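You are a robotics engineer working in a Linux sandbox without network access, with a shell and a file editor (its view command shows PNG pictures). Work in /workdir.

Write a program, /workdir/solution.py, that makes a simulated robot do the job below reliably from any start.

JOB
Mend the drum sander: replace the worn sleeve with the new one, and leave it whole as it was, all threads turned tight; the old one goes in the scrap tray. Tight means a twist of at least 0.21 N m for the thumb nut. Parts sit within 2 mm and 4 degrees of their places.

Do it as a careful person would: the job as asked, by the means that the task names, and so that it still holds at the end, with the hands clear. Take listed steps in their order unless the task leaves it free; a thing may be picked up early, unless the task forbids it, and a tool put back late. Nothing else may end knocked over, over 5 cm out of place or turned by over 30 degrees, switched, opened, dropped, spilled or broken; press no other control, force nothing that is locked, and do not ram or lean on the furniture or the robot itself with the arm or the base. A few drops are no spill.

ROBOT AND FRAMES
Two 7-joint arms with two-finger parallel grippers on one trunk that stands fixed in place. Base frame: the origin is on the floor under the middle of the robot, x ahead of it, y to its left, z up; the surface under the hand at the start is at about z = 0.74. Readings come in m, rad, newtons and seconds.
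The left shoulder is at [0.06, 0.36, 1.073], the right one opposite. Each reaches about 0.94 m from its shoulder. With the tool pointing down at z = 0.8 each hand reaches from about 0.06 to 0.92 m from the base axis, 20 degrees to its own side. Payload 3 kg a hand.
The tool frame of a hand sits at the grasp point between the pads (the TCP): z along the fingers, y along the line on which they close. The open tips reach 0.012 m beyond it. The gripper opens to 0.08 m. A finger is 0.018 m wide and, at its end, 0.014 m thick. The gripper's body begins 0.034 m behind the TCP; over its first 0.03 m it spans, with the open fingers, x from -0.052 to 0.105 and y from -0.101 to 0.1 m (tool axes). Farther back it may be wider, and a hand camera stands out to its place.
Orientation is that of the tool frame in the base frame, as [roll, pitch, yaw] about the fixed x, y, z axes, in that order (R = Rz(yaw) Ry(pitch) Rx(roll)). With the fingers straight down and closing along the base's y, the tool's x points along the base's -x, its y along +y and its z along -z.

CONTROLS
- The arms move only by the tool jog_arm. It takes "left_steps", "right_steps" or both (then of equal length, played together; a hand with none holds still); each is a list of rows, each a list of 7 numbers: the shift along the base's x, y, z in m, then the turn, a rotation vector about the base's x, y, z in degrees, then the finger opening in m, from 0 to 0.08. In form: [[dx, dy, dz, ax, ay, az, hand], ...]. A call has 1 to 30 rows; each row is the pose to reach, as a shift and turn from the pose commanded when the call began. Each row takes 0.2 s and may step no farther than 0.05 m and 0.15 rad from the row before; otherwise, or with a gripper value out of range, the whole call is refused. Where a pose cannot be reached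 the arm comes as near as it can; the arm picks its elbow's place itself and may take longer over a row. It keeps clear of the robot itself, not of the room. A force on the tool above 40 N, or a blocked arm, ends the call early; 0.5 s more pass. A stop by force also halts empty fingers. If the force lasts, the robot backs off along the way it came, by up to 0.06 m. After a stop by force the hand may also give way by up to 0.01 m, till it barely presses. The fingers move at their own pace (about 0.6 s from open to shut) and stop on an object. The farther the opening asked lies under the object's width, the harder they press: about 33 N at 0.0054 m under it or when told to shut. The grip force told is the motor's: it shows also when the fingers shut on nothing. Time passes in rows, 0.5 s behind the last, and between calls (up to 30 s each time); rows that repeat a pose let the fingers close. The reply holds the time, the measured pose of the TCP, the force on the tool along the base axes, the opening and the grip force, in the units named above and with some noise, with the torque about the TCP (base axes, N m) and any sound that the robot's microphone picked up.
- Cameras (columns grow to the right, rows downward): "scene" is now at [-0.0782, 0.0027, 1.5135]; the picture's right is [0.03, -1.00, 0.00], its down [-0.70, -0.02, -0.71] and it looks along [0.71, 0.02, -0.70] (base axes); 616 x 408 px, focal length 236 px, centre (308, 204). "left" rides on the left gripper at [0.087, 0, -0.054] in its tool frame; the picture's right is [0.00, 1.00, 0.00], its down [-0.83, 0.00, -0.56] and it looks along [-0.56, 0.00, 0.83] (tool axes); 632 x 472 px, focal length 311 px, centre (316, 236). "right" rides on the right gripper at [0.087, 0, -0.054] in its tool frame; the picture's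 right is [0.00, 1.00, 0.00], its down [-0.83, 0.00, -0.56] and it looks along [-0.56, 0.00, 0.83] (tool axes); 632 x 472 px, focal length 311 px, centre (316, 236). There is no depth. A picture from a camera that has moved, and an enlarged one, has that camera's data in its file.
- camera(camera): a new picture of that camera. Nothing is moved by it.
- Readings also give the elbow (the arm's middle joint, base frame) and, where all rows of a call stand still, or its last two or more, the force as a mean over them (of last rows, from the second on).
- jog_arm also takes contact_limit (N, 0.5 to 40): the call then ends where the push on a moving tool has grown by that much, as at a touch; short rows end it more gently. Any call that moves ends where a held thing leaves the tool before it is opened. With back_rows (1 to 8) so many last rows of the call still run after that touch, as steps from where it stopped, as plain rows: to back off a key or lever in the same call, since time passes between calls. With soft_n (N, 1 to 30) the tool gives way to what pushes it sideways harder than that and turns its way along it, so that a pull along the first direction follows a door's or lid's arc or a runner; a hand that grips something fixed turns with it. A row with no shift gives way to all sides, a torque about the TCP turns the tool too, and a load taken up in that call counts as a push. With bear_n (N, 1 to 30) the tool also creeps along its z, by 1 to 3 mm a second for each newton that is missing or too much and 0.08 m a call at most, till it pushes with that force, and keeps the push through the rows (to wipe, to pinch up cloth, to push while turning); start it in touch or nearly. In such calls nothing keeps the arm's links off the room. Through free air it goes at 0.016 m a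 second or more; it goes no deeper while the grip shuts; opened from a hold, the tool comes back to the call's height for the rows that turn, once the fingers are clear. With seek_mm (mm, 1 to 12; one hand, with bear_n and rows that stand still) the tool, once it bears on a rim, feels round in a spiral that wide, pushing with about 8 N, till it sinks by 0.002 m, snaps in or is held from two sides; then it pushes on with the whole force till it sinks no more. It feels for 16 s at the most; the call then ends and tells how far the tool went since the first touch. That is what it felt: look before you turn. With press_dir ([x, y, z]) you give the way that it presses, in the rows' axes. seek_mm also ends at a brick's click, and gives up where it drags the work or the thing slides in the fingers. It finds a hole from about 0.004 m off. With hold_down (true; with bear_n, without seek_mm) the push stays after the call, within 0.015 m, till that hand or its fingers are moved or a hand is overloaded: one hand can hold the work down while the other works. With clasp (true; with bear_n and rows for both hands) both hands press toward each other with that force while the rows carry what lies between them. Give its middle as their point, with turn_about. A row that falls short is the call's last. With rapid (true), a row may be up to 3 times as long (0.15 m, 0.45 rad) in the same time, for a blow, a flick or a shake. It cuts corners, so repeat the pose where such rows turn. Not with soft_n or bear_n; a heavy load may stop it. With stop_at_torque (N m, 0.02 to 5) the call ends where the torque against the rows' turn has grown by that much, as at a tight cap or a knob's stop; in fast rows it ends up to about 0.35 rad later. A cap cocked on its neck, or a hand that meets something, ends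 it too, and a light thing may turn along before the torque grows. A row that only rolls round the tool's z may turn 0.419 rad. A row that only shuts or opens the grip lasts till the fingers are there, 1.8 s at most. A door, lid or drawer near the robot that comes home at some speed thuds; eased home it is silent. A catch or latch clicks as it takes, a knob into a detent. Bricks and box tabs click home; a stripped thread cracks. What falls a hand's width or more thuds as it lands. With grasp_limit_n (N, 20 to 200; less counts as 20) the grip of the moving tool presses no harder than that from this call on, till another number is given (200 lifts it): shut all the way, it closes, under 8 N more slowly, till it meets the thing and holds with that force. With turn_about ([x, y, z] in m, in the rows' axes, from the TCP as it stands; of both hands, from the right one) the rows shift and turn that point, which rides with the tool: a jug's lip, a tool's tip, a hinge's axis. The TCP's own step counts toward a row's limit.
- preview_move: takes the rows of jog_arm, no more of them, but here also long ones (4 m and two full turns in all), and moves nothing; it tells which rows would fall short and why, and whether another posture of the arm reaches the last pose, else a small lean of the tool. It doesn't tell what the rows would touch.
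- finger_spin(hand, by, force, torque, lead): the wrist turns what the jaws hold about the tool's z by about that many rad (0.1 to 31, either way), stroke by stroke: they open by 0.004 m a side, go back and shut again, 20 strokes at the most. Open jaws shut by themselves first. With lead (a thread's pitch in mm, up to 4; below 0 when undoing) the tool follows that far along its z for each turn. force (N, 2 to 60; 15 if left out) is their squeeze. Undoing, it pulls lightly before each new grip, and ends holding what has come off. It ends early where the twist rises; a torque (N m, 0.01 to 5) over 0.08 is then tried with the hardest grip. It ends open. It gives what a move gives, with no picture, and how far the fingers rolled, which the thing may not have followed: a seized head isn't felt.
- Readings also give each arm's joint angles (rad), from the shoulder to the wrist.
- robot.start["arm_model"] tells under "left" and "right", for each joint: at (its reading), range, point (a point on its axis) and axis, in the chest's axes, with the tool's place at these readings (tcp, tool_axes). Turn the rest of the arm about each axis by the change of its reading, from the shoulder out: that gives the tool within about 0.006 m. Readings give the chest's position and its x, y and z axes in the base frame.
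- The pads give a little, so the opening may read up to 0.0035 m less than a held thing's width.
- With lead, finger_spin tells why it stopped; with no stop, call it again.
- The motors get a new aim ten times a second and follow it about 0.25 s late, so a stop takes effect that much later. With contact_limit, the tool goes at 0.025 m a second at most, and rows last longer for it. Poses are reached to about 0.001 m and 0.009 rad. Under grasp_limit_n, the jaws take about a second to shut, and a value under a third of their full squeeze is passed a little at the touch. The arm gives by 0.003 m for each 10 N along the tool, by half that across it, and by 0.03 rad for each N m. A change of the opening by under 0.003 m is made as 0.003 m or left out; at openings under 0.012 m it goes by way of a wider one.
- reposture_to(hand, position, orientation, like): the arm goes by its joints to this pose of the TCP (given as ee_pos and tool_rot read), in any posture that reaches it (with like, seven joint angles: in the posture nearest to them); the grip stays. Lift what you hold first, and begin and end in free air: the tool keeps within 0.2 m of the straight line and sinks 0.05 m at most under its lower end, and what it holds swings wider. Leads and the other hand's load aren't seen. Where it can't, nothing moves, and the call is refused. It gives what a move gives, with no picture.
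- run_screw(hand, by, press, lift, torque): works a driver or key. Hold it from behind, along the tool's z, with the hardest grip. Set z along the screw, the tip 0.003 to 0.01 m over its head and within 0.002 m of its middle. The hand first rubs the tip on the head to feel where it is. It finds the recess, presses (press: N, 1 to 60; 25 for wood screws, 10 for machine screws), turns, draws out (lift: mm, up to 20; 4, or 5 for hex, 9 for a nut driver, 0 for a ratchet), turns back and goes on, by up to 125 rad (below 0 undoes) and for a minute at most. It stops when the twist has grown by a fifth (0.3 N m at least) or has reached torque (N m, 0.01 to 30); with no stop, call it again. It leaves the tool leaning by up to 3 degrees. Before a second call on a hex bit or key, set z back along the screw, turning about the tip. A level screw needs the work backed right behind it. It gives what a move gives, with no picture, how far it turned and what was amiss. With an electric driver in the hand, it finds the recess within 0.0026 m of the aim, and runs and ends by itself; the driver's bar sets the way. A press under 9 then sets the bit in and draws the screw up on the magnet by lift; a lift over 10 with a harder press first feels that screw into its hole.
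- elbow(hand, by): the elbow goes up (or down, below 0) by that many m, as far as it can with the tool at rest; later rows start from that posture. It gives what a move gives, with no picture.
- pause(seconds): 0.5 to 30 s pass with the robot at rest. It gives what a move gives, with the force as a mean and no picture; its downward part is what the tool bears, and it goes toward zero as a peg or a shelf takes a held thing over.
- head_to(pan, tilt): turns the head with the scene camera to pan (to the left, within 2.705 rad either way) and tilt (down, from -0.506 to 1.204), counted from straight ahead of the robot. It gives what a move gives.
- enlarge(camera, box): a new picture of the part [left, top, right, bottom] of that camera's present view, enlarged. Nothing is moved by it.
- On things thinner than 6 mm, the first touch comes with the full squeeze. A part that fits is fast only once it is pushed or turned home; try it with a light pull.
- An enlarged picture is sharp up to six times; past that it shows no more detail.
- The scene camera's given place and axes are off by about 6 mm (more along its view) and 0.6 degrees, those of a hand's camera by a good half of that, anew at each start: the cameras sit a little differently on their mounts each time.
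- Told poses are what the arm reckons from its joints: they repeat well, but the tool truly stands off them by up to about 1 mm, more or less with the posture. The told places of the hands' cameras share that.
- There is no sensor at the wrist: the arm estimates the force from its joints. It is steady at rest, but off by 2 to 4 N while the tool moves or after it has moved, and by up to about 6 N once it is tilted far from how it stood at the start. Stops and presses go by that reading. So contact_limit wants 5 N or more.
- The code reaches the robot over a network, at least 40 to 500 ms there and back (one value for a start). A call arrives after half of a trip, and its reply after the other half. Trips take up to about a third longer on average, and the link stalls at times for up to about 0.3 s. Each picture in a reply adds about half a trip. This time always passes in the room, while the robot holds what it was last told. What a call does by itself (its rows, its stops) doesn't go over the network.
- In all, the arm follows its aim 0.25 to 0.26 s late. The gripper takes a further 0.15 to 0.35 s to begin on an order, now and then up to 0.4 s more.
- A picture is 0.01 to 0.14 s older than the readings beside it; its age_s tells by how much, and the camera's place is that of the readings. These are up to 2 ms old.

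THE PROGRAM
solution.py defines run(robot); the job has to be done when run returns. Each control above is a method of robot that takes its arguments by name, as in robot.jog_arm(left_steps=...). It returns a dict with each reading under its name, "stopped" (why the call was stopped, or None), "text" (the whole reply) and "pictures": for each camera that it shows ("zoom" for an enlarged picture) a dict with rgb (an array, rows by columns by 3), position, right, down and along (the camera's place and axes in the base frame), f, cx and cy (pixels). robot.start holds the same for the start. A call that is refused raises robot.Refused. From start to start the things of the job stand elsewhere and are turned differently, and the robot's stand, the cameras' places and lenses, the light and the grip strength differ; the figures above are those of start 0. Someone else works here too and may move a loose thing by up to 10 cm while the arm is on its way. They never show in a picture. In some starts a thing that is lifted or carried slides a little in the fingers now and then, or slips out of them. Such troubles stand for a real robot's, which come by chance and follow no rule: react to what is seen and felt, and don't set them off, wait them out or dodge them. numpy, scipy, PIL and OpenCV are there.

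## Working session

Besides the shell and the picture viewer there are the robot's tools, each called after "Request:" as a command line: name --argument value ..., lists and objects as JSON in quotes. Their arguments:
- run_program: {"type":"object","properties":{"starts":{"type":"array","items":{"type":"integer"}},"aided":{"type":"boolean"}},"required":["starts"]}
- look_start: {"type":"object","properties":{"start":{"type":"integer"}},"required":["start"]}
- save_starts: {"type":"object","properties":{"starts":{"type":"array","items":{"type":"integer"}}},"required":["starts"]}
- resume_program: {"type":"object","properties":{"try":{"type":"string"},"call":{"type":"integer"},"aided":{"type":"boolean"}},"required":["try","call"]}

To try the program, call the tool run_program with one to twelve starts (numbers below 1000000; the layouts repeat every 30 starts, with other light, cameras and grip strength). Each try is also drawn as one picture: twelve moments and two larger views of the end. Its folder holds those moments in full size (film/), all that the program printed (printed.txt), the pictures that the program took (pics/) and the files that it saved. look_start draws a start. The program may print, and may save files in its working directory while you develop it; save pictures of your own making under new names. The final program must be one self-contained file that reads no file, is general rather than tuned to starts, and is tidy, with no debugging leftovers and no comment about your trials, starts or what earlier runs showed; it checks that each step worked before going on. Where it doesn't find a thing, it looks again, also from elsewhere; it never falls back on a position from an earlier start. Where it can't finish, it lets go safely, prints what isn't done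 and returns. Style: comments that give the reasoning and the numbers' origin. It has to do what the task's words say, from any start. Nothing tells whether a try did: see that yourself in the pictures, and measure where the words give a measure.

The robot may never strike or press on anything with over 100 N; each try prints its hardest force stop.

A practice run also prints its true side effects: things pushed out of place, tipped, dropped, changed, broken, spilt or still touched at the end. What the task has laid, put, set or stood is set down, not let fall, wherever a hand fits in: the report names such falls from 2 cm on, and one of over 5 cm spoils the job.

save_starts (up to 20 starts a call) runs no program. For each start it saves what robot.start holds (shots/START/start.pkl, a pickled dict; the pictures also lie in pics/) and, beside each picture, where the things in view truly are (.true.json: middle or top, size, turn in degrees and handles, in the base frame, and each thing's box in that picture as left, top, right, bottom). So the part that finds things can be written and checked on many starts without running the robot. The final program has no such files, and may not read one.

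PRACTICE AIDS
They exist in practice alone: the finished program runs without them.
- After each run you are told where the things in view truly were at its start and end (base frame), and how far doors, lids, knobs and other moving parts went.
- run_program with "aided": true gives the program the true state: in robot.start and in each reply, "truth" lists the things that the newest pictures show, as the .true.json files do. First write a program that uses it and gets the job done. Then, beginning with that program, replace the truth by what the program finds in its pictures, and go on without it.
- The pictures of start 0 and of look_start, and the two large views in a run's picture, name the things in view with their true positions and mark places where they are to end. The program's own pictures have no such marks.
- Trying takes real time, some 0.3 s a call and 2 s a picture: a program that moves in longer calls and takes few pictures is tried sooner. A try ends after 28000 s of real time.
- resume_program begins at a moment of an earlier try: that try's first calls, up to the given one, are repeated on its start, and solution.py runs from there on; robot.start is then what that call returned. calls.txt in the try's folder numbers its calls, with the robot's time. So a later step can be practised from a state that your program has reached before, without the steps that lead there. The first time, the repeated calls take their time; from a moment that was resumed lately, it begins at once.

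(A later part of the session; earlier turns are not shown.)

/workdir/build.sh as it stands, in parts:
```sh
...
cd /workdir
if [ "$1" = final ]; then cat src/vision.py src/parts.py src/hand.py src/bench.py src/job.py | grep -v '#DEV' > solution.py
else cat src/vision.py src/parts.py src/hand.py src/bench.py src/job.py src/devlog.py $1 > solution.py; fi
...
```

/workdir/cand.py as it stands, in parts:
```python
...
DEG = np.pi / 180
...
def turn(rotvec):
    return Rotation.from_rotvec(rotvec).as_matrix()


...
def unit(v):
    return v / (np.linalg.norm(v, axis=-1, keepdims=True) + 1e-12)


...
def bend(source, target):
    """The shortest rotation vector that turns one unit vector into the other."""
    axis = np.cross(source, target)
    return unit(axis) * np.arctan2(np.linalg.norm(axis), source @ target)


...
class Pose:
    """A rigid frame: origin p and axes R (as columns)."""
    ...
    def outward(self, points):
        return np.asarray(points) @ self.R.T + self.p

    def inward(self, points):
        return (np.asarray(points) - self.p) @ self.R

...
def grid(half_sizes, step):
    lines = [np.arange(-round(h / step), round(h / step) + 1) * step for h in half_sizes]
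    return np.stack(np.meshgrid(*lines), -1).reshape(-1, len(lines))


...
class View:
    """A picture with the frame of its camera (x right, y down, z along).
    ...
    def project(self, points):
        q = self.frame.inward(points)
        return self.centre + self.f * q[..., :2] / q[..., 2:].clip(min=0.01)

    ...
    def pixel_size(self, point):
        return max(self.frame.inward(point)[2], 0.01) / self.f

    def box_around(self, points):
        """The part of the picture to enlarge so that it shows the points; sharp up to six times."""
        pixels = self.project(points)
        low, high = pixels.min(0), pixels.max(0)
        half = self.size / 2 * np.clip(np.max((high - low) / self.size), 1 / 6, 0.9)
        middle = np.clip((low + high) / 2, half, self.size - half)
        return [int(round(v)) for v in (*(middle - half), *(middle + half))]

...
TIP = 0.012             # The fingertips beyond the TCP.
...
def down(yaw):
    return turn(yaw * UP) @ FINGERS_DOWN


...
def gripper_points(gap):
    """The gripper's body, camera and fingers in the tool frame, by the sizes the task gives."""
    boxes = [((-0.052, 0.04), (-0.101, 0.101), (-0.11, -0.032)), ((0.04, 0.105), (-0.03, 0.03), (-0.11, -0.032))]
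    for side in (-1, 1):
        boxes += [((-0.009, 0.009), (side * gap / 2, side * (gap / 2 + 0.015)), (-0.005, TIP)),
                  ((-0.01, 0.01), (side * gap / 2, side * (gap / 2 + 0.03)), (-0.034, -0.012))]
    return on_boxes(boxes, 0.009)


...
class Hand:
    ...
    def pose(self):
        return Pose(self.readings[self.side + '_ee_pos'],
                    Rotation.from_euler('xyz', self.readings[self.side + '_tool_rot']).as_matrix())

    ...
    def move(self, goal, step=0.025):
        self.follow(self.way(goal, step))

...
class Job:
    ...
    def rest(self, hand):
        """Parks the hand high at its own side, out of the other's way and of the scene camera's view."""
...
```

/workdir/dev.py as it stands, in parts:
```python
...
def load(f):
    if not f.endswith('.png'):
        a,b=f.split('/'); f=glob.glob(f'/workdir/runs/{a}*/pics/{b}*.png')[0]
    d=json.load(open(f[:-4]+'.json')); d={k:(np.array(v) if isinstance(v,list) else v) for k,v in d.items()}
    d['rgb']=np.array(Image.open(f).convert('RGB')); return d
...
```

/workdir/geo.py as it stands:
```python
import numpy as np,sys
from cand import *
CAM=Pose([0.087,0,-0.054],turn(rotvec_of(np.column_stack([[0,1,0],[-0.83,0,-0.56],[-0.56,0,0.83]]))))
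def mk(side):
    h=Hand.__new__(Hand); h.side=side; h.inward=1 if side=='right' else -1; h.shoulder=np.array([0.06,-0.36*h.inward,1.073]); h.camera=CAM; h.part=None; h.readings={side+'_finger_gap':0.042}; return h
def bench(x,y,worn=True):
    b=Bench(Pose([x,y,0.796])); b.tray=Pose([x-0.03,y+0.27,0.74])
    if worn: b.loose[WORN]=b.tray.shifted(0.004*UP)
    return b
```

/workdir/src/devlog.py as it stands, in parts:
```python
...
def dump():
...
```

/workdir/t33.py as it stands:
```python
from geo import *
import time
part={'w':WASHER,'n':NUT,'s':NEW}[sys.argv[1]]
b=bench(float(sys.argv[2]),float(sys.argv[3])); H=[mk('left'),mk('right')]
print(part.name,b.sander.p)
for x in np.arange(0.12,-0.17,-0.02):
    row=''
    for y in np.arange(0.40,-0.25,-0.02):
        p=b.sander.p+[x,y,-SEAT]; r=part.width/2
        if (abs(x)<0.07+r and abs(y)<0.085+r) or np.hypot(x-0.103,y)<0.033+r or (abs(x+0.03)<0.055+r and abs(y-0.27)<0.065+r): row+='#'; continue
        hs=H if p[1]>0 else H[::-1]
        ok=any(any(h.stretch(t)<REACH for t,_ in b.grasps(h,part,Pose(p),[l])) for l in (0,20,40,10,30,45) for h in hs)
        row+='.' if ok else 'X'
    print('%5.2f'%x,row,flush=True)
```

View /workdir/runs/051_start621/film.png

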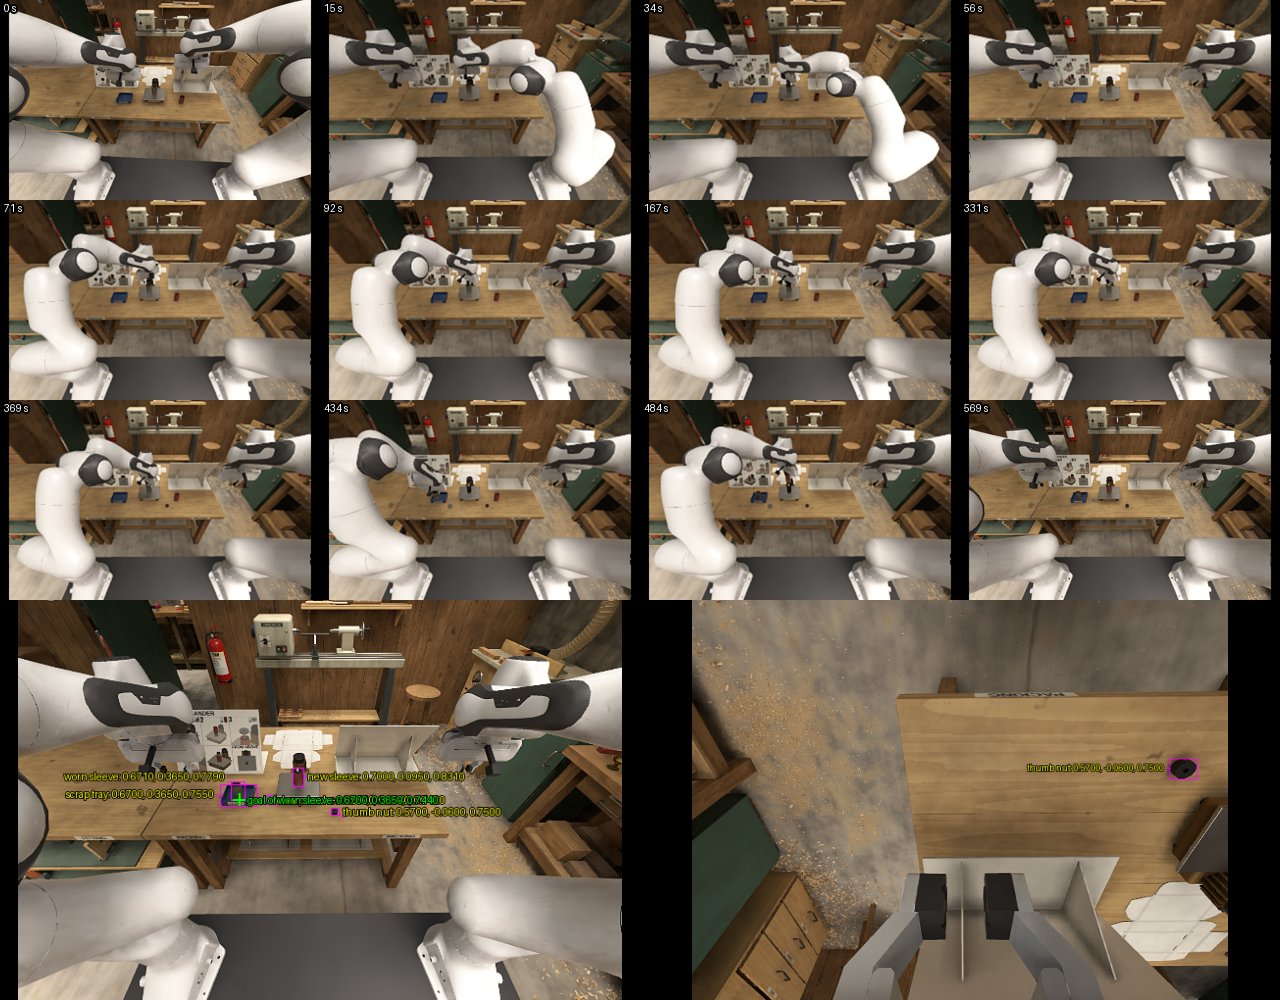

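```bash
cd /workdir && cat src/vision.py
```

```text
"""Changes the sleeve of the drum sander.

The thumb nut and the clamp washer come off and are laid aside, the worn sleeve goes into the scrap
tray, and the new sleeve, the washer and the nut go on, in the order that the sander's leaflet shows.

The bores pass the spindle with 0.4 mm to spare, while the cameras' told places are several mm off.
So each hand first measures its own camera's place, and everything is located by fitting the outline
of a solid model to the edges in enlarged pictures. Each step begins by looking where its part is;
so the same step also recovers a part that was moved, has slid in the fingers or has fallen.

Lengths are in m and angles in rad, unless they are named otherwise.
"""
from contextlib import suppress
from dataclasses import dataclass
from functools import lru_cache
from itertools import islice, product
from typing import Callable

import cv2
import numpy as np
from scipy.linalg import eigvalsh
from scipy.ndimage import maximum_filter1d
from scipy.spatial.transform import Rotation

UP = np.array([0.0, 0.0, 1.0])
DEG = np.pi / 180


# ---------------------------------------------------------------- Frames and solids

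def turn(rotvec):
    return Rotation.from_rotvec(rotvec).as_matrix()


def tipped(tilt, heading):
    return turn(heading * UP) @ turn([0, tilt, 0])


def rotvec_of(matrix):
    return Rotation.from_matrix(matrix).as_rotvec()


def unit(v):
    return v / (np.linalg.norm(v, axis=-1, keepdims=True) + 1e-12)


def wrapped(angle, period=2 * np.pi):
    return (angle + period / 2) % period - period / 2


def bend(source, target):
    """The shortest rotation vector that turns one unit vector into the other."""
    axis = np.cross(source, target)
    return unit(axis) * np.arctan2(np.linalg.norm(axis), source @ target)


def angle_between(a, b):
    return np.arccos(np.clip(a @ b, -1, 1))


class Pose:
    """A rigid frame: origin p and axes R (as columns)."""

    def __init__(self, p=(0, 0, 0), R=np.eye(3)):
        self.p, self.R = np.array(p, float), np.array(R, float)

    def __mul__(self, other):
        return Pose(self.outward(other.p), self.R @ other.R)

    def inverse(self):
        return Pose(-self.R.T @ self.p, self.R.T)

    def outward(self, points):
        return np.asarray(points) @ self.R.T + self.p

    def inward(self, points):
        return (np.asarray(points) - self.p) @ self.R

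    def shifted(self, by):
        return Pose(self.p + by, self.R)

    def is_near(self, other, distance, angle):
        return np.linalg.norm(other.p - self.p) < distance and np.linalg.norm(rotvec_of(other.R @ self.R.T)) < angle


class Prism:
    """A convex upright solid; a round one has many sides. A shape is a list of prisms.

    drawn names the edges that show on the real thing: its top, its foot and its silhouette's sides.
    """

    def __init__(self, corners, z0, z1, bore=0.0, drawn='top foot side'):
        self.corners, self.z0, self.z1 = np.array(corners, float), z0, z1
        self.bore, self.drawn = bore, drawn.split()
        self.facing = unit((np.roll(self.corners, -1, 0) - self.corners) @ [[0, -1], [1, 0]])
        self.normals = np.vstack([np.c_[self.facing, np.zeros(len(self.facing))], UP, -UP])
        self.limits = np.r_[np.sum(self.facing * self.corners, 1), z1, -z0]
        self.box = np.array([[*self.corners.min(0), z0], [*self.corners.max(0), z1]])

    def distance(self, points, most):
        """A lower bound on the points' distance from the solid, below 0 inside it, and no more than most."""
        near = points[np.all(np.abs(points - self.box.mean(0)) < np.ptp(self.box, axis=0) / 2 + most, 1)]
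        return (near @ self.normals.T - self.limits).max(1).min(initial=most)

    def lines(self, eye):
        """The edges as pairs of end points, hidden ones included."""
        rings = [self.corners] + ([circle(self.bore)] if self.bore else [])
        levels = [z for name, z in (('foot', self.z0), ('top', self.z1)) if name in self.drawn]
        lines = [([*a, z], [*b, z]) for r in rings for a, b in zip(r, np.roll(r, -1, 0)) for z in levels]
        if 'side' in self.drawn:
            front = np.sum((eye[:2] - self.corners) * self.facing, 1) > 0
            lines += [([*c, self.z0], [*c, self.z1]) for c in self.corners[front != np.roll(front, 1)]]
        return np.array(lines).reshape(-1, 2, 3)

    def hides(self, points, eye):
        """Whether the sight lines from the points to the eye pass through the solid."""
        room, rate = self.limits - 0.0001 - points @ self.normals.T, (eye - points) @ self.normals.T
        crossing = room / np.where(np.abs(rate) < 1e-12, 1e-12, rate)
        enters = np.where(rate < 0, crossing, 0).max(1).clip(min=0)
        return enters < np.where(rate >= 0, crossing, 1).min(1).clip(max=1)


def ring(radius, sides):
    """Corners of a polygon whose sides' middles lie on the circle."""
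    angle = (np.arange(sides) + 0.5) * 2 * np.pi / sides
    return radius / np.cos(np.pi / sides) * np.c_[np.cos(angle), np.sin(angle)]


def circle(radius):
    return ring(radius, 48 if radius > 0.01 else 20)


def cylinder(radius, z0, z1, at=(0, 0), **more):
    return Prism(circle(radius) + at, z0, z1, **more)


def block(x0, x1, y0, y1, z0, z1, **more):
    return Prism([(x0, y0), (x1, y0), (x1, y1), (x0, y1)], z0, z1, **more)


def hull(shape, pose, margin=0.0):
    """Points that enclose the shape with a margin all round."""
    corners = pose.outward([[*c, z] for solid in shape for c in solid.corners for z in (solid.z0, solid.z1)])
    return np.vstack([corners + margin * way for way in np.r_[np.eye(3), -np.eye(3)]]) if margin else corners


def hidden(points, eye, things):
    """Which points the things (pairs of shape and pose) hide from the eye."""
    behind = np.zeros(len(points), bool)
    for shape, pose in things:
        for solid in shape:
            behind |= solid.hides(pose.inward(points), pose.inward(eye))
    return behind


def grid(half_sizes, step):
    lines = [np.arange(-round(h / step), round(h / step) + 1) * step for h in half_sizes]
    return np.stack(np.meshgrid(*lines), -1).reshape(-1, len(lines))


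# ---------------------------------------------------------------- Finding shapes in pictures

class View:
    """A picture with the frame of its camera (x right, y down, z along).

    mount corrects the camera's told frame; screens are known things that may stand in the way.
    """

    def __init__(self, picture, mount=Pose(), screens=()):
        axes = np.column_stack([picture['right'], picture['down'], picture['along']])
        self.told = Pose(picture['position'], turn(rotvec_of(axes)))
        self.frame = self.told * mount
        self.f = picture['f']
        self.centre = np.array([picture['cx'], picture['cy']]) - 0.5
        self.rgb = cv2.GaussianBlur(np.asarray(picture['rgb'], np.float32), (0, 0), 1.0)
        self.size = np.array(self.rgb.shape[1::-1])
        self.screens = list(screens)
        self.fields = {}

    def project(self, points):
        q = self.frame.inward(points)
        return self.centre + self.f * q[..., :2] / q[..., 2:].clip(min=0.01)

    def on_level(self, pixels, z):
        rays = np.c_[(pixels - self.centre) / self.f, np.ones(len(pixels))] @ self.frame.R.T
        return self.frame.p + rays * (z - self.frame.p[2]) / rays[:, 2:].clip(max=-0.01)

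    def covers(self, pixels, margin=2):
        return np.all((pixels > margin) & (pixels < self.size - 1 - margin), -1)

    def pixel_size(self, point):
        return max(self.frame.inward(point)[2], 0.01) / self.f

    def box_around(self, points):
        """The part of the picture to enlarge so that it shows the points; sharp up to six times."""
        pixels = self.project(points)
        low, high = pixels.min(0), pixels.max(0)
        half = self.size / 2 * np.clip(np.max((high - low) / self.size), 1 / 6, 0.9)
        middle = np.clip((low + high) / 2, half, self.size - half)
        return [int(round(v)) for v in (*(middle - half), *(middle + half))]

    def edge_field(self, width):
        """The doubled angle of the colour gradient as a vector of length below 1.

        Doubling makes light-to-dark and dark-to-light alike, and the length saturates at a contrast
        of a few percent, so that neither the light nor the colour cast matters.
        """
        width = max(1, round(width))
        if width not in self.fields:
            smooth = cv2.GaussianBlur(self.rgb, (0, 0), 0.6 * width)
            gx, gy = (cv2.Sobel(smooth, -1, *d) * width / 8 for d in ((1, 0), (0, 1)))
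            xx, xy, yy = (gx * gx).sum(2), (gx * gy).sum(2), (gy * gy).sum(2)
            faint = (1.0 + 0.02 * smooth.mean(2)) ** 2
            self.fields[width] = np.dstack([xx - yy, 2 * xy]) / (xx + yy + faint)[..., None]
        return self.fields[width]


def sample(image, pixels):
    return cv2.remap(image, pixels.astype(np.float32), None, cv2.INTER_LINEAR)


def outline(shape, pose, view, spacing=0.003):
    """Points on the shape's visible edges and the edges' directions there, in the base frame."""
    eye = pose.inward(view.frame.p)
    lines = np.vstack([solid.lines(eye) for solid in shape])
    spans = lines[:, 1] - lines[:, 0]
    counts = np.rint(np.linalg.norm(spans, axis=1) / spacing).astype(int).clip(min=1)
    share = np.concatenate([(np.arange(n) + 0.5) / n for n in counts])
    spans = np.repeat(spans, counts, 0)
    points = np.repeat(lines[:, 0], counts, 0) + share[:, None] * spans
    seen = ~np.any([solid.hides(points, eye) for solid in shape], 0)
    return pose.outward(points[seen]), unit(spans[seen]) @ pose.R.T


def unscreened(view, points):
    return view.covers(view.project(points)) & ~hidden(points, view.frame.p, view.screens)


def normals_at(view, points, directions):
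    return unit(view.project(points + 1e-4 * directions) - view.project(points)) @ [[0, 1], [-1, 0]]


def nearest_edges(view, pixels, normals, reach):
    """For each pixel: how far along its normal the likeliest edge lies, and how clear that is (0 to 1)."""
    steps = np.arange(-reach - 2, reach + 3)
    line = pixels[:, None] + steps[None, :, None] * normals[:, None]
    sideways = (normals @ [[0, 1], [-1, 0]])[:, None]
    profile = np.mean([sample(view.rgb, (line + s * sideways).clip(0, view.size - 1)) for s in (-2, 0, 2)], 0)
    slope = np.linalg.norm(profile[:, 2:] - profile[:, :-2], axis=2)
    before, here, after = slope[:, :-2], slope[:, 1:-1], slope[:, 2:]
    contrast = here / (2.0 + 0.03 * profile[:, 2:-2].mean(2)) * (here >= before) * (here >= after)
    best = np.argmax(np.log1p(contrast ** 2) * np.exp(-(steps[2:-2] / reach) ** 2), 1)
    before, here, after, contrast = (a[np.arange(len(best)), best] for a in (before, here, after, contrast))
    between = 0.5 * (after - before) / (2 * here - before - after + 1e-6)
    return best - reach + between.clip(-0.5, 0.5), contrast ** 2 / (1 + contrast ** 2)


def weakest_share(on_edge, normals):
    """The share of an outline that lies on edges, counted in the direction in which it is least."""
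    return eigvalsh(normals.T @ (on_edge[:, None] * normals), normals.T @ normals + 1e-9 * np.eye(2))[0]


def fit(shape, pose, views, slack, axes=np.eye(3), mount_slack=None, reach=0.002, play=0.0, all_round=False):
    """Pulls the shape's outline onto the edges in the views, by damped and weighted least squares.

    slack tells how far the pose may be off: three shifts along the axes, three turns about its own.
    With mount_slack the camera's place on its mount is fitted as well, and the views are corrected.
    Returns the pose and its match: the share of the outline that lies on a clear edge, within 1.5 px
    or, for a shape of several parts, within the play between them. Much of a small outline can lie
    along the straight edges of anything; with all_round, edges of every direction have to bear it out.
    """
    free = 6 if mount_slack is None else 12
    prior = 1 / np.r_[slack, mount_slack if mount_slack is not None else []] ** 2
    moved = np.zeros(free)
    for narrowing in (1, 1, 0.7, 0.5, 0.3, 0.2, 0.1, 0.1):
        matrix, pull, matches = np.diag(prior), -prior * moved, []
        for view in views:
            points, directions = outline(shape, pose, view, 0.002)
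            seen = unscreened(view, points)
            if seen.sum() <= 0.4 * len(seen):  # A small piece of an outline matches anywhere.
                return pose, 0.0
            points, directions = points[seen], directions[seen]
            normals = normals_at(view, points, directions)
            pixel = view.pixel_size(points.mean(0))
            tolerance = max(1.5, play / pixel)
            span = round(max(2 * tolerance, reach * narrowing / pixel))
            miss, clear = nearest_edges(view, view.project(points), normals, span)
            # How fast each point crosses its edge as the pose, or the camera, shifts and turns.
            q = view.frame.inward(points)
            rate = view.f / q[:, 2:] * np.c_[normals, -np.sum(normals * q[:, :2], 1) / q[:, 2]]
            in_base = rate @ view.frame.R.T
            turning = np.cross(points - pose.p, in_base) @ pose.R
            rows = np.c_[in_base @ axes, turning, -rate, -np.cross(q, rate)][:, :free]
            weight = clear / (1 + (miss / (0.35 * span)) ** 2) ** 2 / span ** 2
            matrix += rows.T @ (weight[:, None] * rows)
            pull += rows.T @ (weight * miss)
            on_edge = clear * (np.abs(miss) < tolerance)
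            matches.append(min(on_edge.mean(), weakest_share(on_edge, normals) + 0.15 if all_round else 1))
        step = np.linalg.solve(matrix, pull)
        moved += step
        pose = Pose(pose.p + axes @ step[:3], pose.R @ turn(step[3:6]))
        if free == 12:
            for view in views:
                view.frame = view.frame * Pose(step[6:9], turn(step[9:]))
    return pose, float(np.mean(matches))


def sweep(shape, pose, view, shifts, step, all_round=False):
    """How well the shape's outline lies along edges of the view, for each shift of the pose."""
    points, directions = outline(shape, pose, view, 0.004)
    normals = normals_at(view, points, directions)
    doubled = np.c_[normals[:, 0] ** 2 - normals[:, 1] ** 2, 2 * normals[:, 0] * normals[:, 1]]
    field = view.edge_field(0.7 * step / view.pixel_size(pose.p))
    along = np.einsum('knc,nc->kn', sample(field, view.project(points + shifts[:, None])), doubled)
    one_sided = np.linalg.norm(along @ (doubled - doubled.mean(0)), axis=1) / len(points)
    return along.mean(1) - all_round * one_sided


def peaks(scores, places, apart, count):
    """Indices of the best scores whose places are apart from each other."""
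    scores, found = scores.copy(), []
    while len(found) < count and scores.max() > 0:
        found.append(np.argmax(scores))
        scores[np.linalg.norm(places - places[found[-1]], axis=1) < apart] = 0
    return found


def locate(shape, guesses, view, spread, slack, axes=np.eye(3), step=0.0015, count=4, **how):
    """The best pose within spread of any of the guesses, and its match."""
    shifts = grid(spread, step) @ axes.T
    scores = np.array([sweep(shape, guess, view, shifts, step) for guess in guesses])
    best = peaks(scores.max(0), shifts, 2.5 * step, count)
    starts = [guesses[scores[:, i].argmax()].shifted(shifts[i]) for i in best]
    fits = [fit(shape, start, [view], slack, axes, reach=1.3 * step, **how) for start in starts]
    return max(fits, key=lambda result: result[1], default=(guesses[0], 0.0))
```

```bash
cd /workdir && cat > /tmp/shape.py <<'EOF'


def run(robot):
    import pickle
    job = Job(robot)
    for h in job.hands: job.rest(h)
    hand = job.hands[0]
    robot.head_to(pan=0.1, tilt=0.55)
    scene = View(robot.camera(camera='scene')['pictures']['scene'])
    at = np.array([0.5, 0.08, 1.17])
    sight = unit(at - scene.frame.p)
    out = []
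    lean = bend(unit(sight * [1, 1, 0]), sight)
    head = np.arctan2(sight[1], sight[0])
    for yaw in (0, -90, -180, 60):
        R = turn(lean) @ down(head + yaw * DEG)
        try:
            hand.move(Pose(at, R) * Pose([0, 0, 0.034]))
        except Trouble as e:
            print(e)
        pts = hand.pose.outward(grid([0.12, 0.12, 0.08], 0.04) - [0, 0, 0.05])
        pic = robot.enlarge(camera='scene', box=scene.box_around(pts))['pictures']['zoom']
        out.append((hand.pose.p, hand.pose.R, pic))
        print(yaw, hand.readings['left_joint angles'])
    pickle.dump(out, open('shape.pkl', 'wb'))
EOF
cat cand.py /tmp/shape.py > solution.py
```

```text
(no output)
```

Request:
run_program --starts '[0]' --aided true

```text
start 0: the program ran to its end; ended at 31 s after 15 calls; force stops 0; side effects: none; picture: runs/052_start0/film.png
truly, at the start (base frame, m): new sleeve middle [0.597, -0.259, 0.775], turned 171.0 degrees; clamp washer middle [0.65, -0.005, 0.868], turned -90.0 degrees; thumb nut middle [0.65, -0.005, 0.881], turned -90.0 degrees; worn sleeve middle [0.65, -0.005, 0.831], turned -90.0 degrees; scrap tray top [0.62, 0.265, 0.744], turned -90.0 degrees; mailer leaflet middle [0.833, -0.395, 0.873], turned 90.0 degrees; scrap tray middle [0.62, 0.265, 0.755], turned -90.0 degrees; sander leaflet middle [0.84, 0.393, 0.873], turned -92.0 degrees
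truly, at the end (base frame, m): new sleeve middle [0.597, -0.259, 0.775], turned 171.0 degrees; clamp washer middle [0.65, -0.005, 0.868], turned -90.0 degrees; thumb nut middle [0.65, -0.005, 0.881], turned -90.0 degrees; worn sleeve middle [0.65, -0.005, 0.831], turned -90.0 degrees; scrap tray top [0.62, 0.265, 0.744], turned -90.0 degrees; drum sander middle [0.677, -0.005, 0.813], turned -90.0 degrees
0 [0.236, 0.143, 0.239, 1.693, 0.281, 1.78, 0.599]
-90 [0.159, 0.143, 0.321, 1.696, 0.276, 1.777, -0.97]
-180 [0.08, 0.152, 0.407, 1.693, 0.264, 1.778, -2.532]
60 [0.284, 0.138, 0.187, 1.698, 0.288, 1.777, 1.635]
```

```bash
cd /workdir && cp final_051.py solution.py && ls runs/052_start0 && cat > t34.py <<'EOF'
import pickle
from cand import *
out=pickle.load(open('runs/052_start0/shape.pkl','rb'))
ims=[]
boxes = [((-0.052, 0.04), (-0.101, 0.101), (-0.11, -0.032)), ((0.04, 0.105), (-0.03, 0.03), (-0.11, -0.032))]
gap=0.08
for side in (-1, 1):
    boxes += [((-0.009, 0.009), (side * gap / 2, side * (gap / 2 + 0.015)), (-0.005, TIP)),
              ((-0.01, 0.01), (side * gap / 2, side * (gap / 2 + 0.03)), (-0.034, -0.012))]
for p,R,pic in out:
    v=View(pic); im=np.ascontiguousarray(cv2.resize(np.asarray(pic['rgb'],np.uint8),None,fx=1.5,fy=1.5,interpolation=cv2.INTER_CUBIC)); T=Pose(p,R)
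    for b in boxes:
        c=np.array(list(product(*b))); px=(v.project(T.outward(c))*1.5).round().astype(int)
        for i in range(8):
            for j in (1,2,4):
                if i<i^j: cv2.line(im,tuple(map(int,px[i])),tuple(map(int,px[i^j])),(0,255,0),1)
    ims.append(im)
cv2.imwrite('/tmp/shape.png',np.vstack([np.hstack(ims[:2]),np.hstack(ims[2:])])[...,::-1])
EOF
python t34.py
```

```text
calls.txt
film
film.png
pics
printed.txt
shape.pkl
solution.py
```

View /tmp/shape.png

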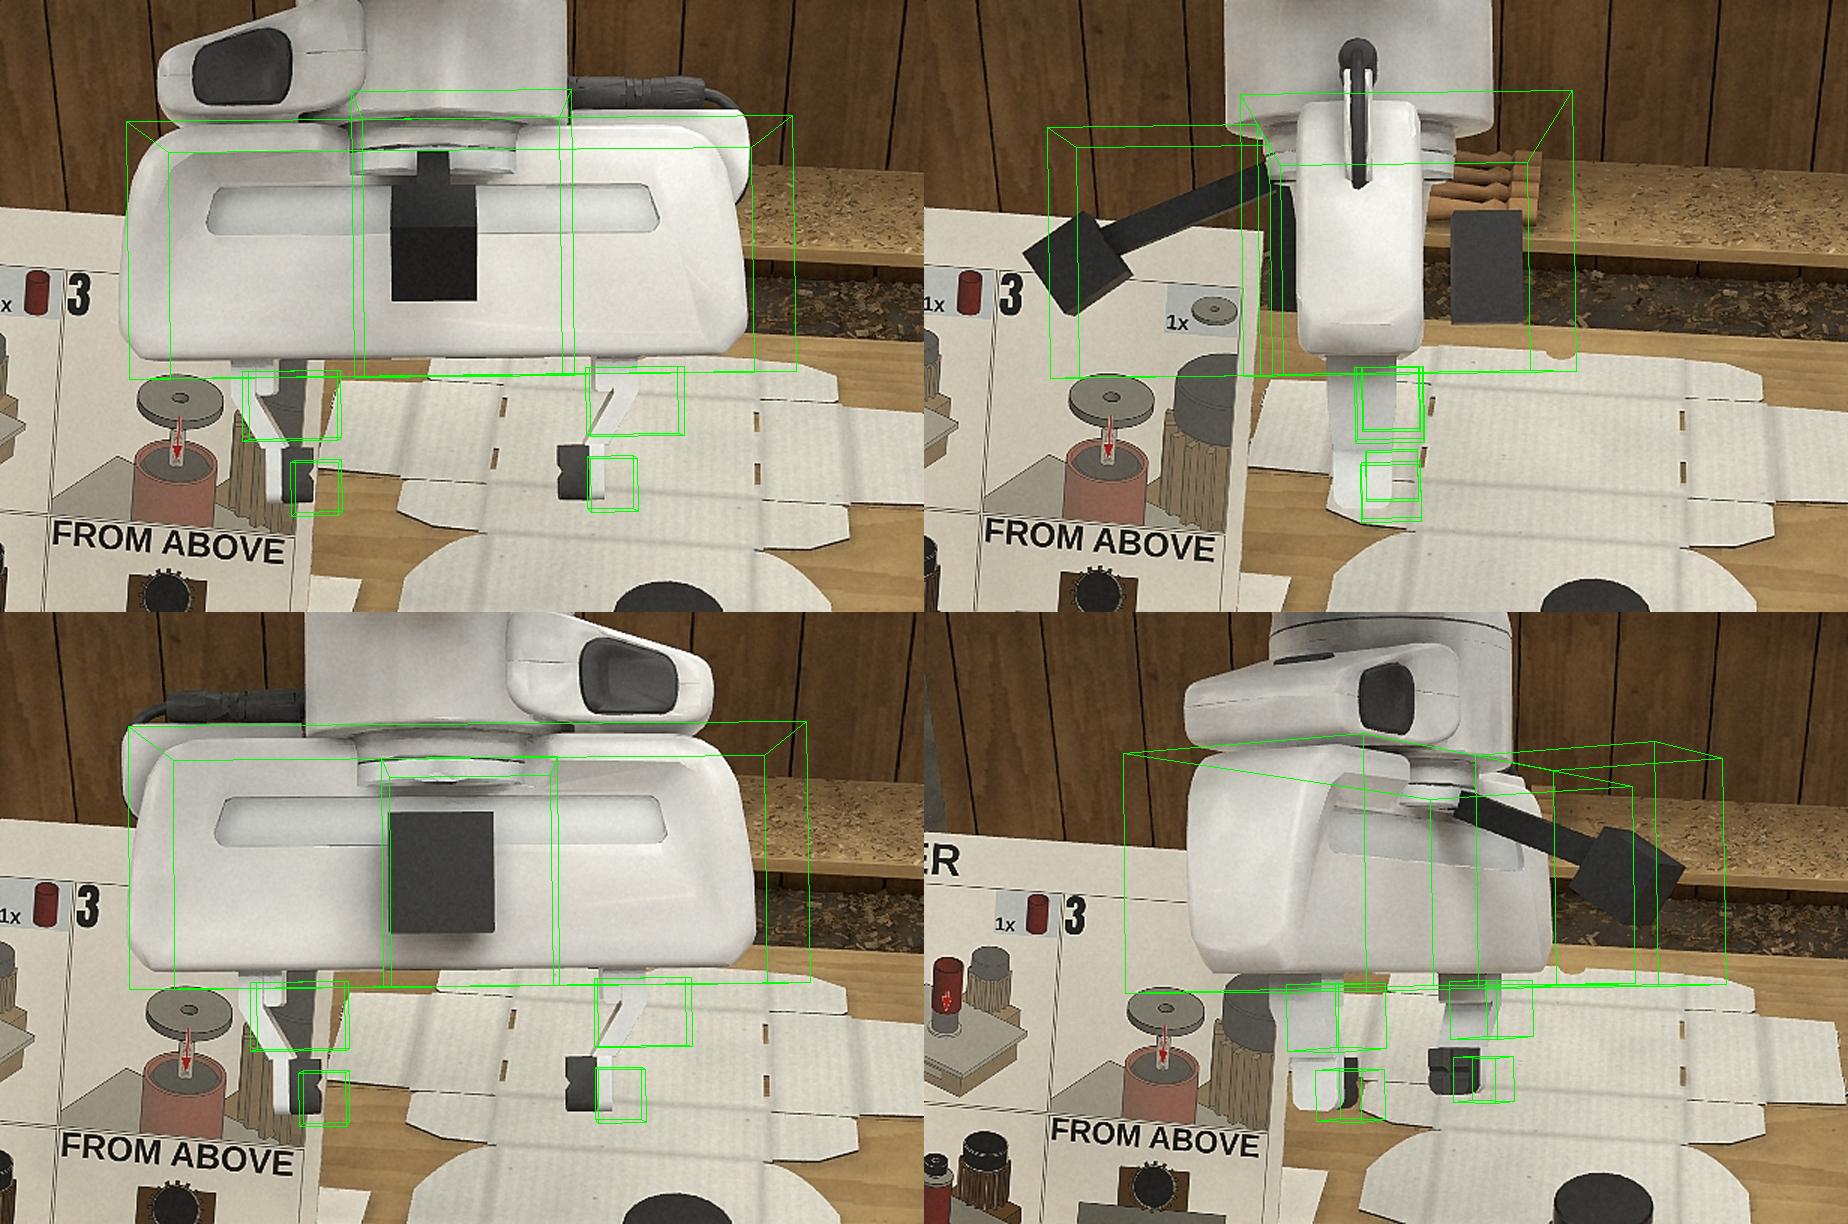

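```bash
cd /workdir && cat > t34.py <<'EOF'
import pickle
from cand import *
out=pickle.load(open('runs/052_start0/shape.pkl','rb'))
ims=[]
boxes = [((-0.025, 0.025), (-0.104, 0.104), (-0.13, -0.034)), ((-0.053, 0.106), (-0.018, 0.018), (-0.11, -0.044)),
         ((0,0.08),(0,0.085),(-0.16,-0.105))]
gap=0.08
for side in (-1, 1):
    boxes += [((-0.009, 0.009), (side * gap / 2, side * (gap / 2 + 0.015)), (-0.005, TIP)),
              ((-0.01, 0.01), (side * gap / 2, side * (gap / 2 + 0.03)), (-0.034, -0.012))]
for p,R,pic in out:
    v=View(pic,Pose([0.0095,0.004,0.003])); im=np.ascontiguousarray(cv2.resize(np.asarray(pic['rgb'],np.uint8),None,fx=1.5,fy=1.5,interpolation=cv2.INTER_CUBIC)); T=Pose(p,R)
    print(T.inward(v.frame.p), 1.5/v.pixel_size(p)/1000)
    for b in boxes:
        c=np.array(list(product(*b))); px=(v.project(T.outward(c))*1.5).round().astype(int)
        for i in range(8):
            for j in (1,2,4):
                if i<i^j: cv2.line(im,tuple(map(int,px[i])),tuple(map(int,px[i^j])),(0,255,0),1)
    ims.append(im)
cv2.imwrite('/tmp/shape.png',np.vstack([np.hstack(ims[:2]),np.hstack(ims[2:])])[...,::-1])
EOF
python t34.py
```

```text
[ 0.67718571 -0.00771796 -0.03049639] 3.1251406133408106
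[-0.01173311 -0.67663377 -0.02968187] 3.097378891949433
[-0.67707341  0.01184279 -0.02743959] 3.1259460980368576
[ 0.34769748  0.58052672 -0.03273241] 2.800870719557156
```

View /tmp/shape.png

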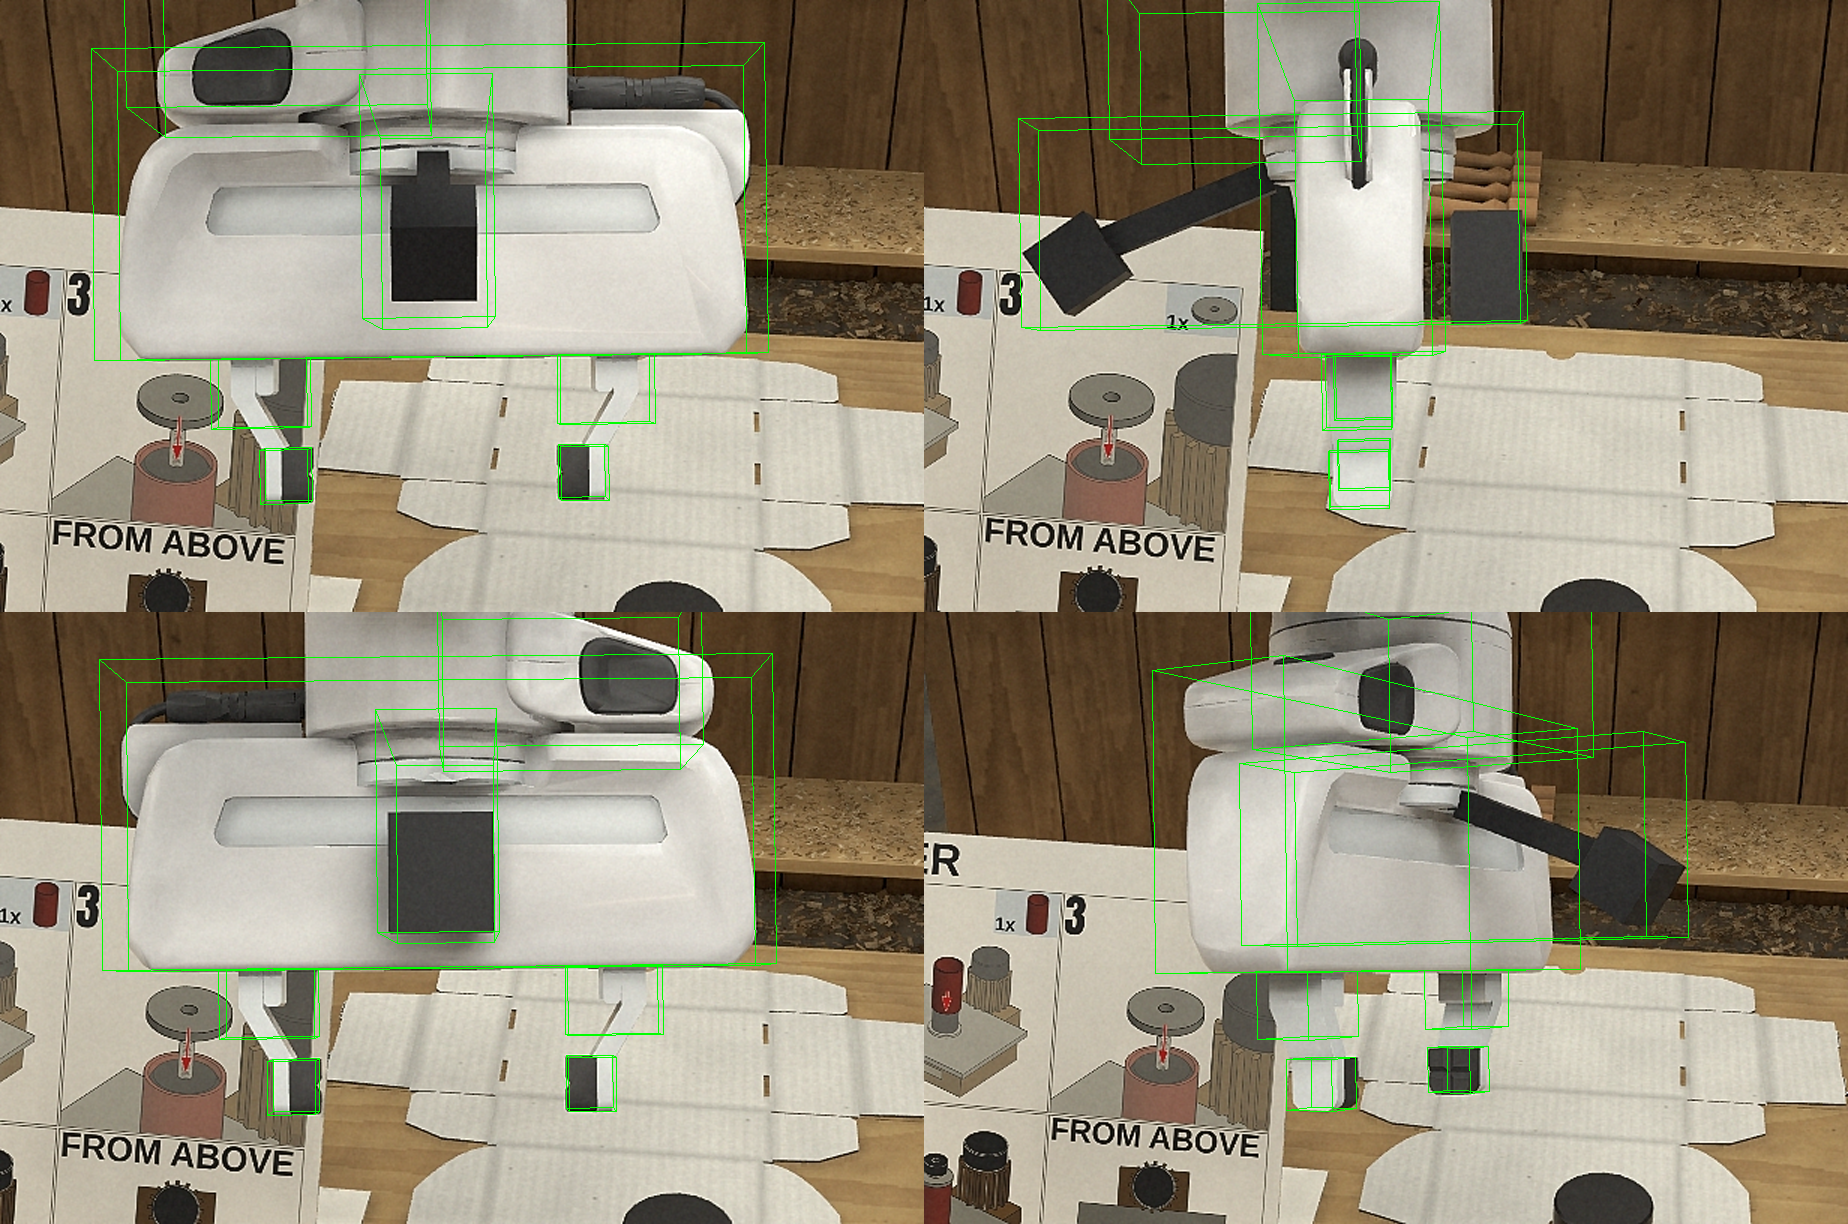

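```bash
cd /workdir && python - <<'EOF'
s=open('src/hand.py').read()
old=s[s.index('    """The gripper\'s body, camera and fingers'):s.index('    for side in (-1, 1):\n        boxes +=')]
new='''    """The gripper in the tool frame, by the sizes the task gives and by enlarged pictures of it."""
    boxes = [((-0.025, 0.025), (-0.102, 0.102), (-0.13, -0.034)),       # The body,
             ((-0.053, 0.106), (-0.018, 0.018), (-0.11, -0.044)),       # the camera and the block across from it,
             ((0.0, 0.08), (0.0, 0.085), (-0.16, -0.105))]              # and the nose of the arm's last link.
'''
open('src/hand.py','w').write(s.replace(old,new))
EOF
cat src/{vision,parts,hand,bench,job}.py | grep -v '#DEV' > cand.py; nproc
(timeout 550 python t33.py w 0.7 0.095 > /tmp/a.txt &  timeout 550 python t33.py n 0.7 0.095 > /tmp/b.txt & timeout 550 python t33.py w 0.6 -0.1 > /tmp/c.txt & timeout 550 python t33.py s 0.7 -0.1 > /tmp/d.txt & wait); cat /tmp/{a,b,c,d}.txt
```

```text
2
clamp washer [0.7   0.095 0.796]
 0.12 XXXXXXXXXXXXXXXXXX#####XXXXXXXXXX
 0.10 XXXXXXXXXXXXXXXXXX#####XXXXXXXXXX
 0.08 XXXXXXXXXXXXXXX###########XXXXXXX
 0.06 XXXXXXXXXXXXXXX###########XXXX...
 0.04 XXX########XXXX###########X.X....
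 0.02 .XX########XXXX###########X......
-0.00 .XX########XXXX###########X......
-0.02 .XX########X.XX###########.......
-0.04 ..X########...X###########.......
-0.06 ...########....###########.......
-0.08 ...########....###########.......
-0.10 ...########......................
-0.12 .................................
-0.14 .................................
-0.16 .................................
thumb nut [0.7   0.095 0.796]
 0.12 XXXXXXXXXXXXXXXXXX#####XXXXXXXXXX
 0.10 XXXXXXXXXXXXXXXXXX#####XXXXXXXXXX
 0.08 XXXXXXXXXXXXXXX###########XXXXXXX
clamp washer [ 0.6   -0.1    0.796]
 0.12 XXXXXXXXXXXXXXXXXX#####XXXXXXXXXX
 0.10 XXXXXXXXXXXXXXXXXX#####XXXXXXXXXX
 0.08 XXXXXXXXXXXXXXX###########XXXXXXX
 0.06 XXXXXXXXXXXXXXX###########XXXX...
 0.04 XXX########XXXX###########XXXX...
 0.02 .XX########XXXX###########XXX....
-0.00 .XX########XX.X###########X......
-0.02 .XX########X..X###########.......
-0.04 ..X########....###########.......
-0.06 ...########....###########.......
-0.08 ...########....###########.......
-0.10 ...########......................
-0.12 .................................
-0.14 .................................
-0.16 .................................
new sleeve [ 0.7   -0.1    0.796]
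 0.12 XXXXXXXXXXXXXXXXXX#####XXXXXXXXXX
 0.10 XXXXXXXXXXXXXXXXXX#####XXX.XXXXXX
 0.08 XXXXXXXXXXXXXX.###########.X..XXX
 0.06 XXXXXXXXXXXXXXX###########.......
 0.04 .XX########XX.X###########.......
 0.02 ...########....###########.......
-0.00 ...########....###########.......
-0.02 ...########....###########.......
-0.04 ...########....###########.......
-0.06 ...########....###########.......
-0.08 ...########....###########.......
-0.10 ...########......................
-0.12 .................................
-0.14 .................................
-0.16 .................................
```

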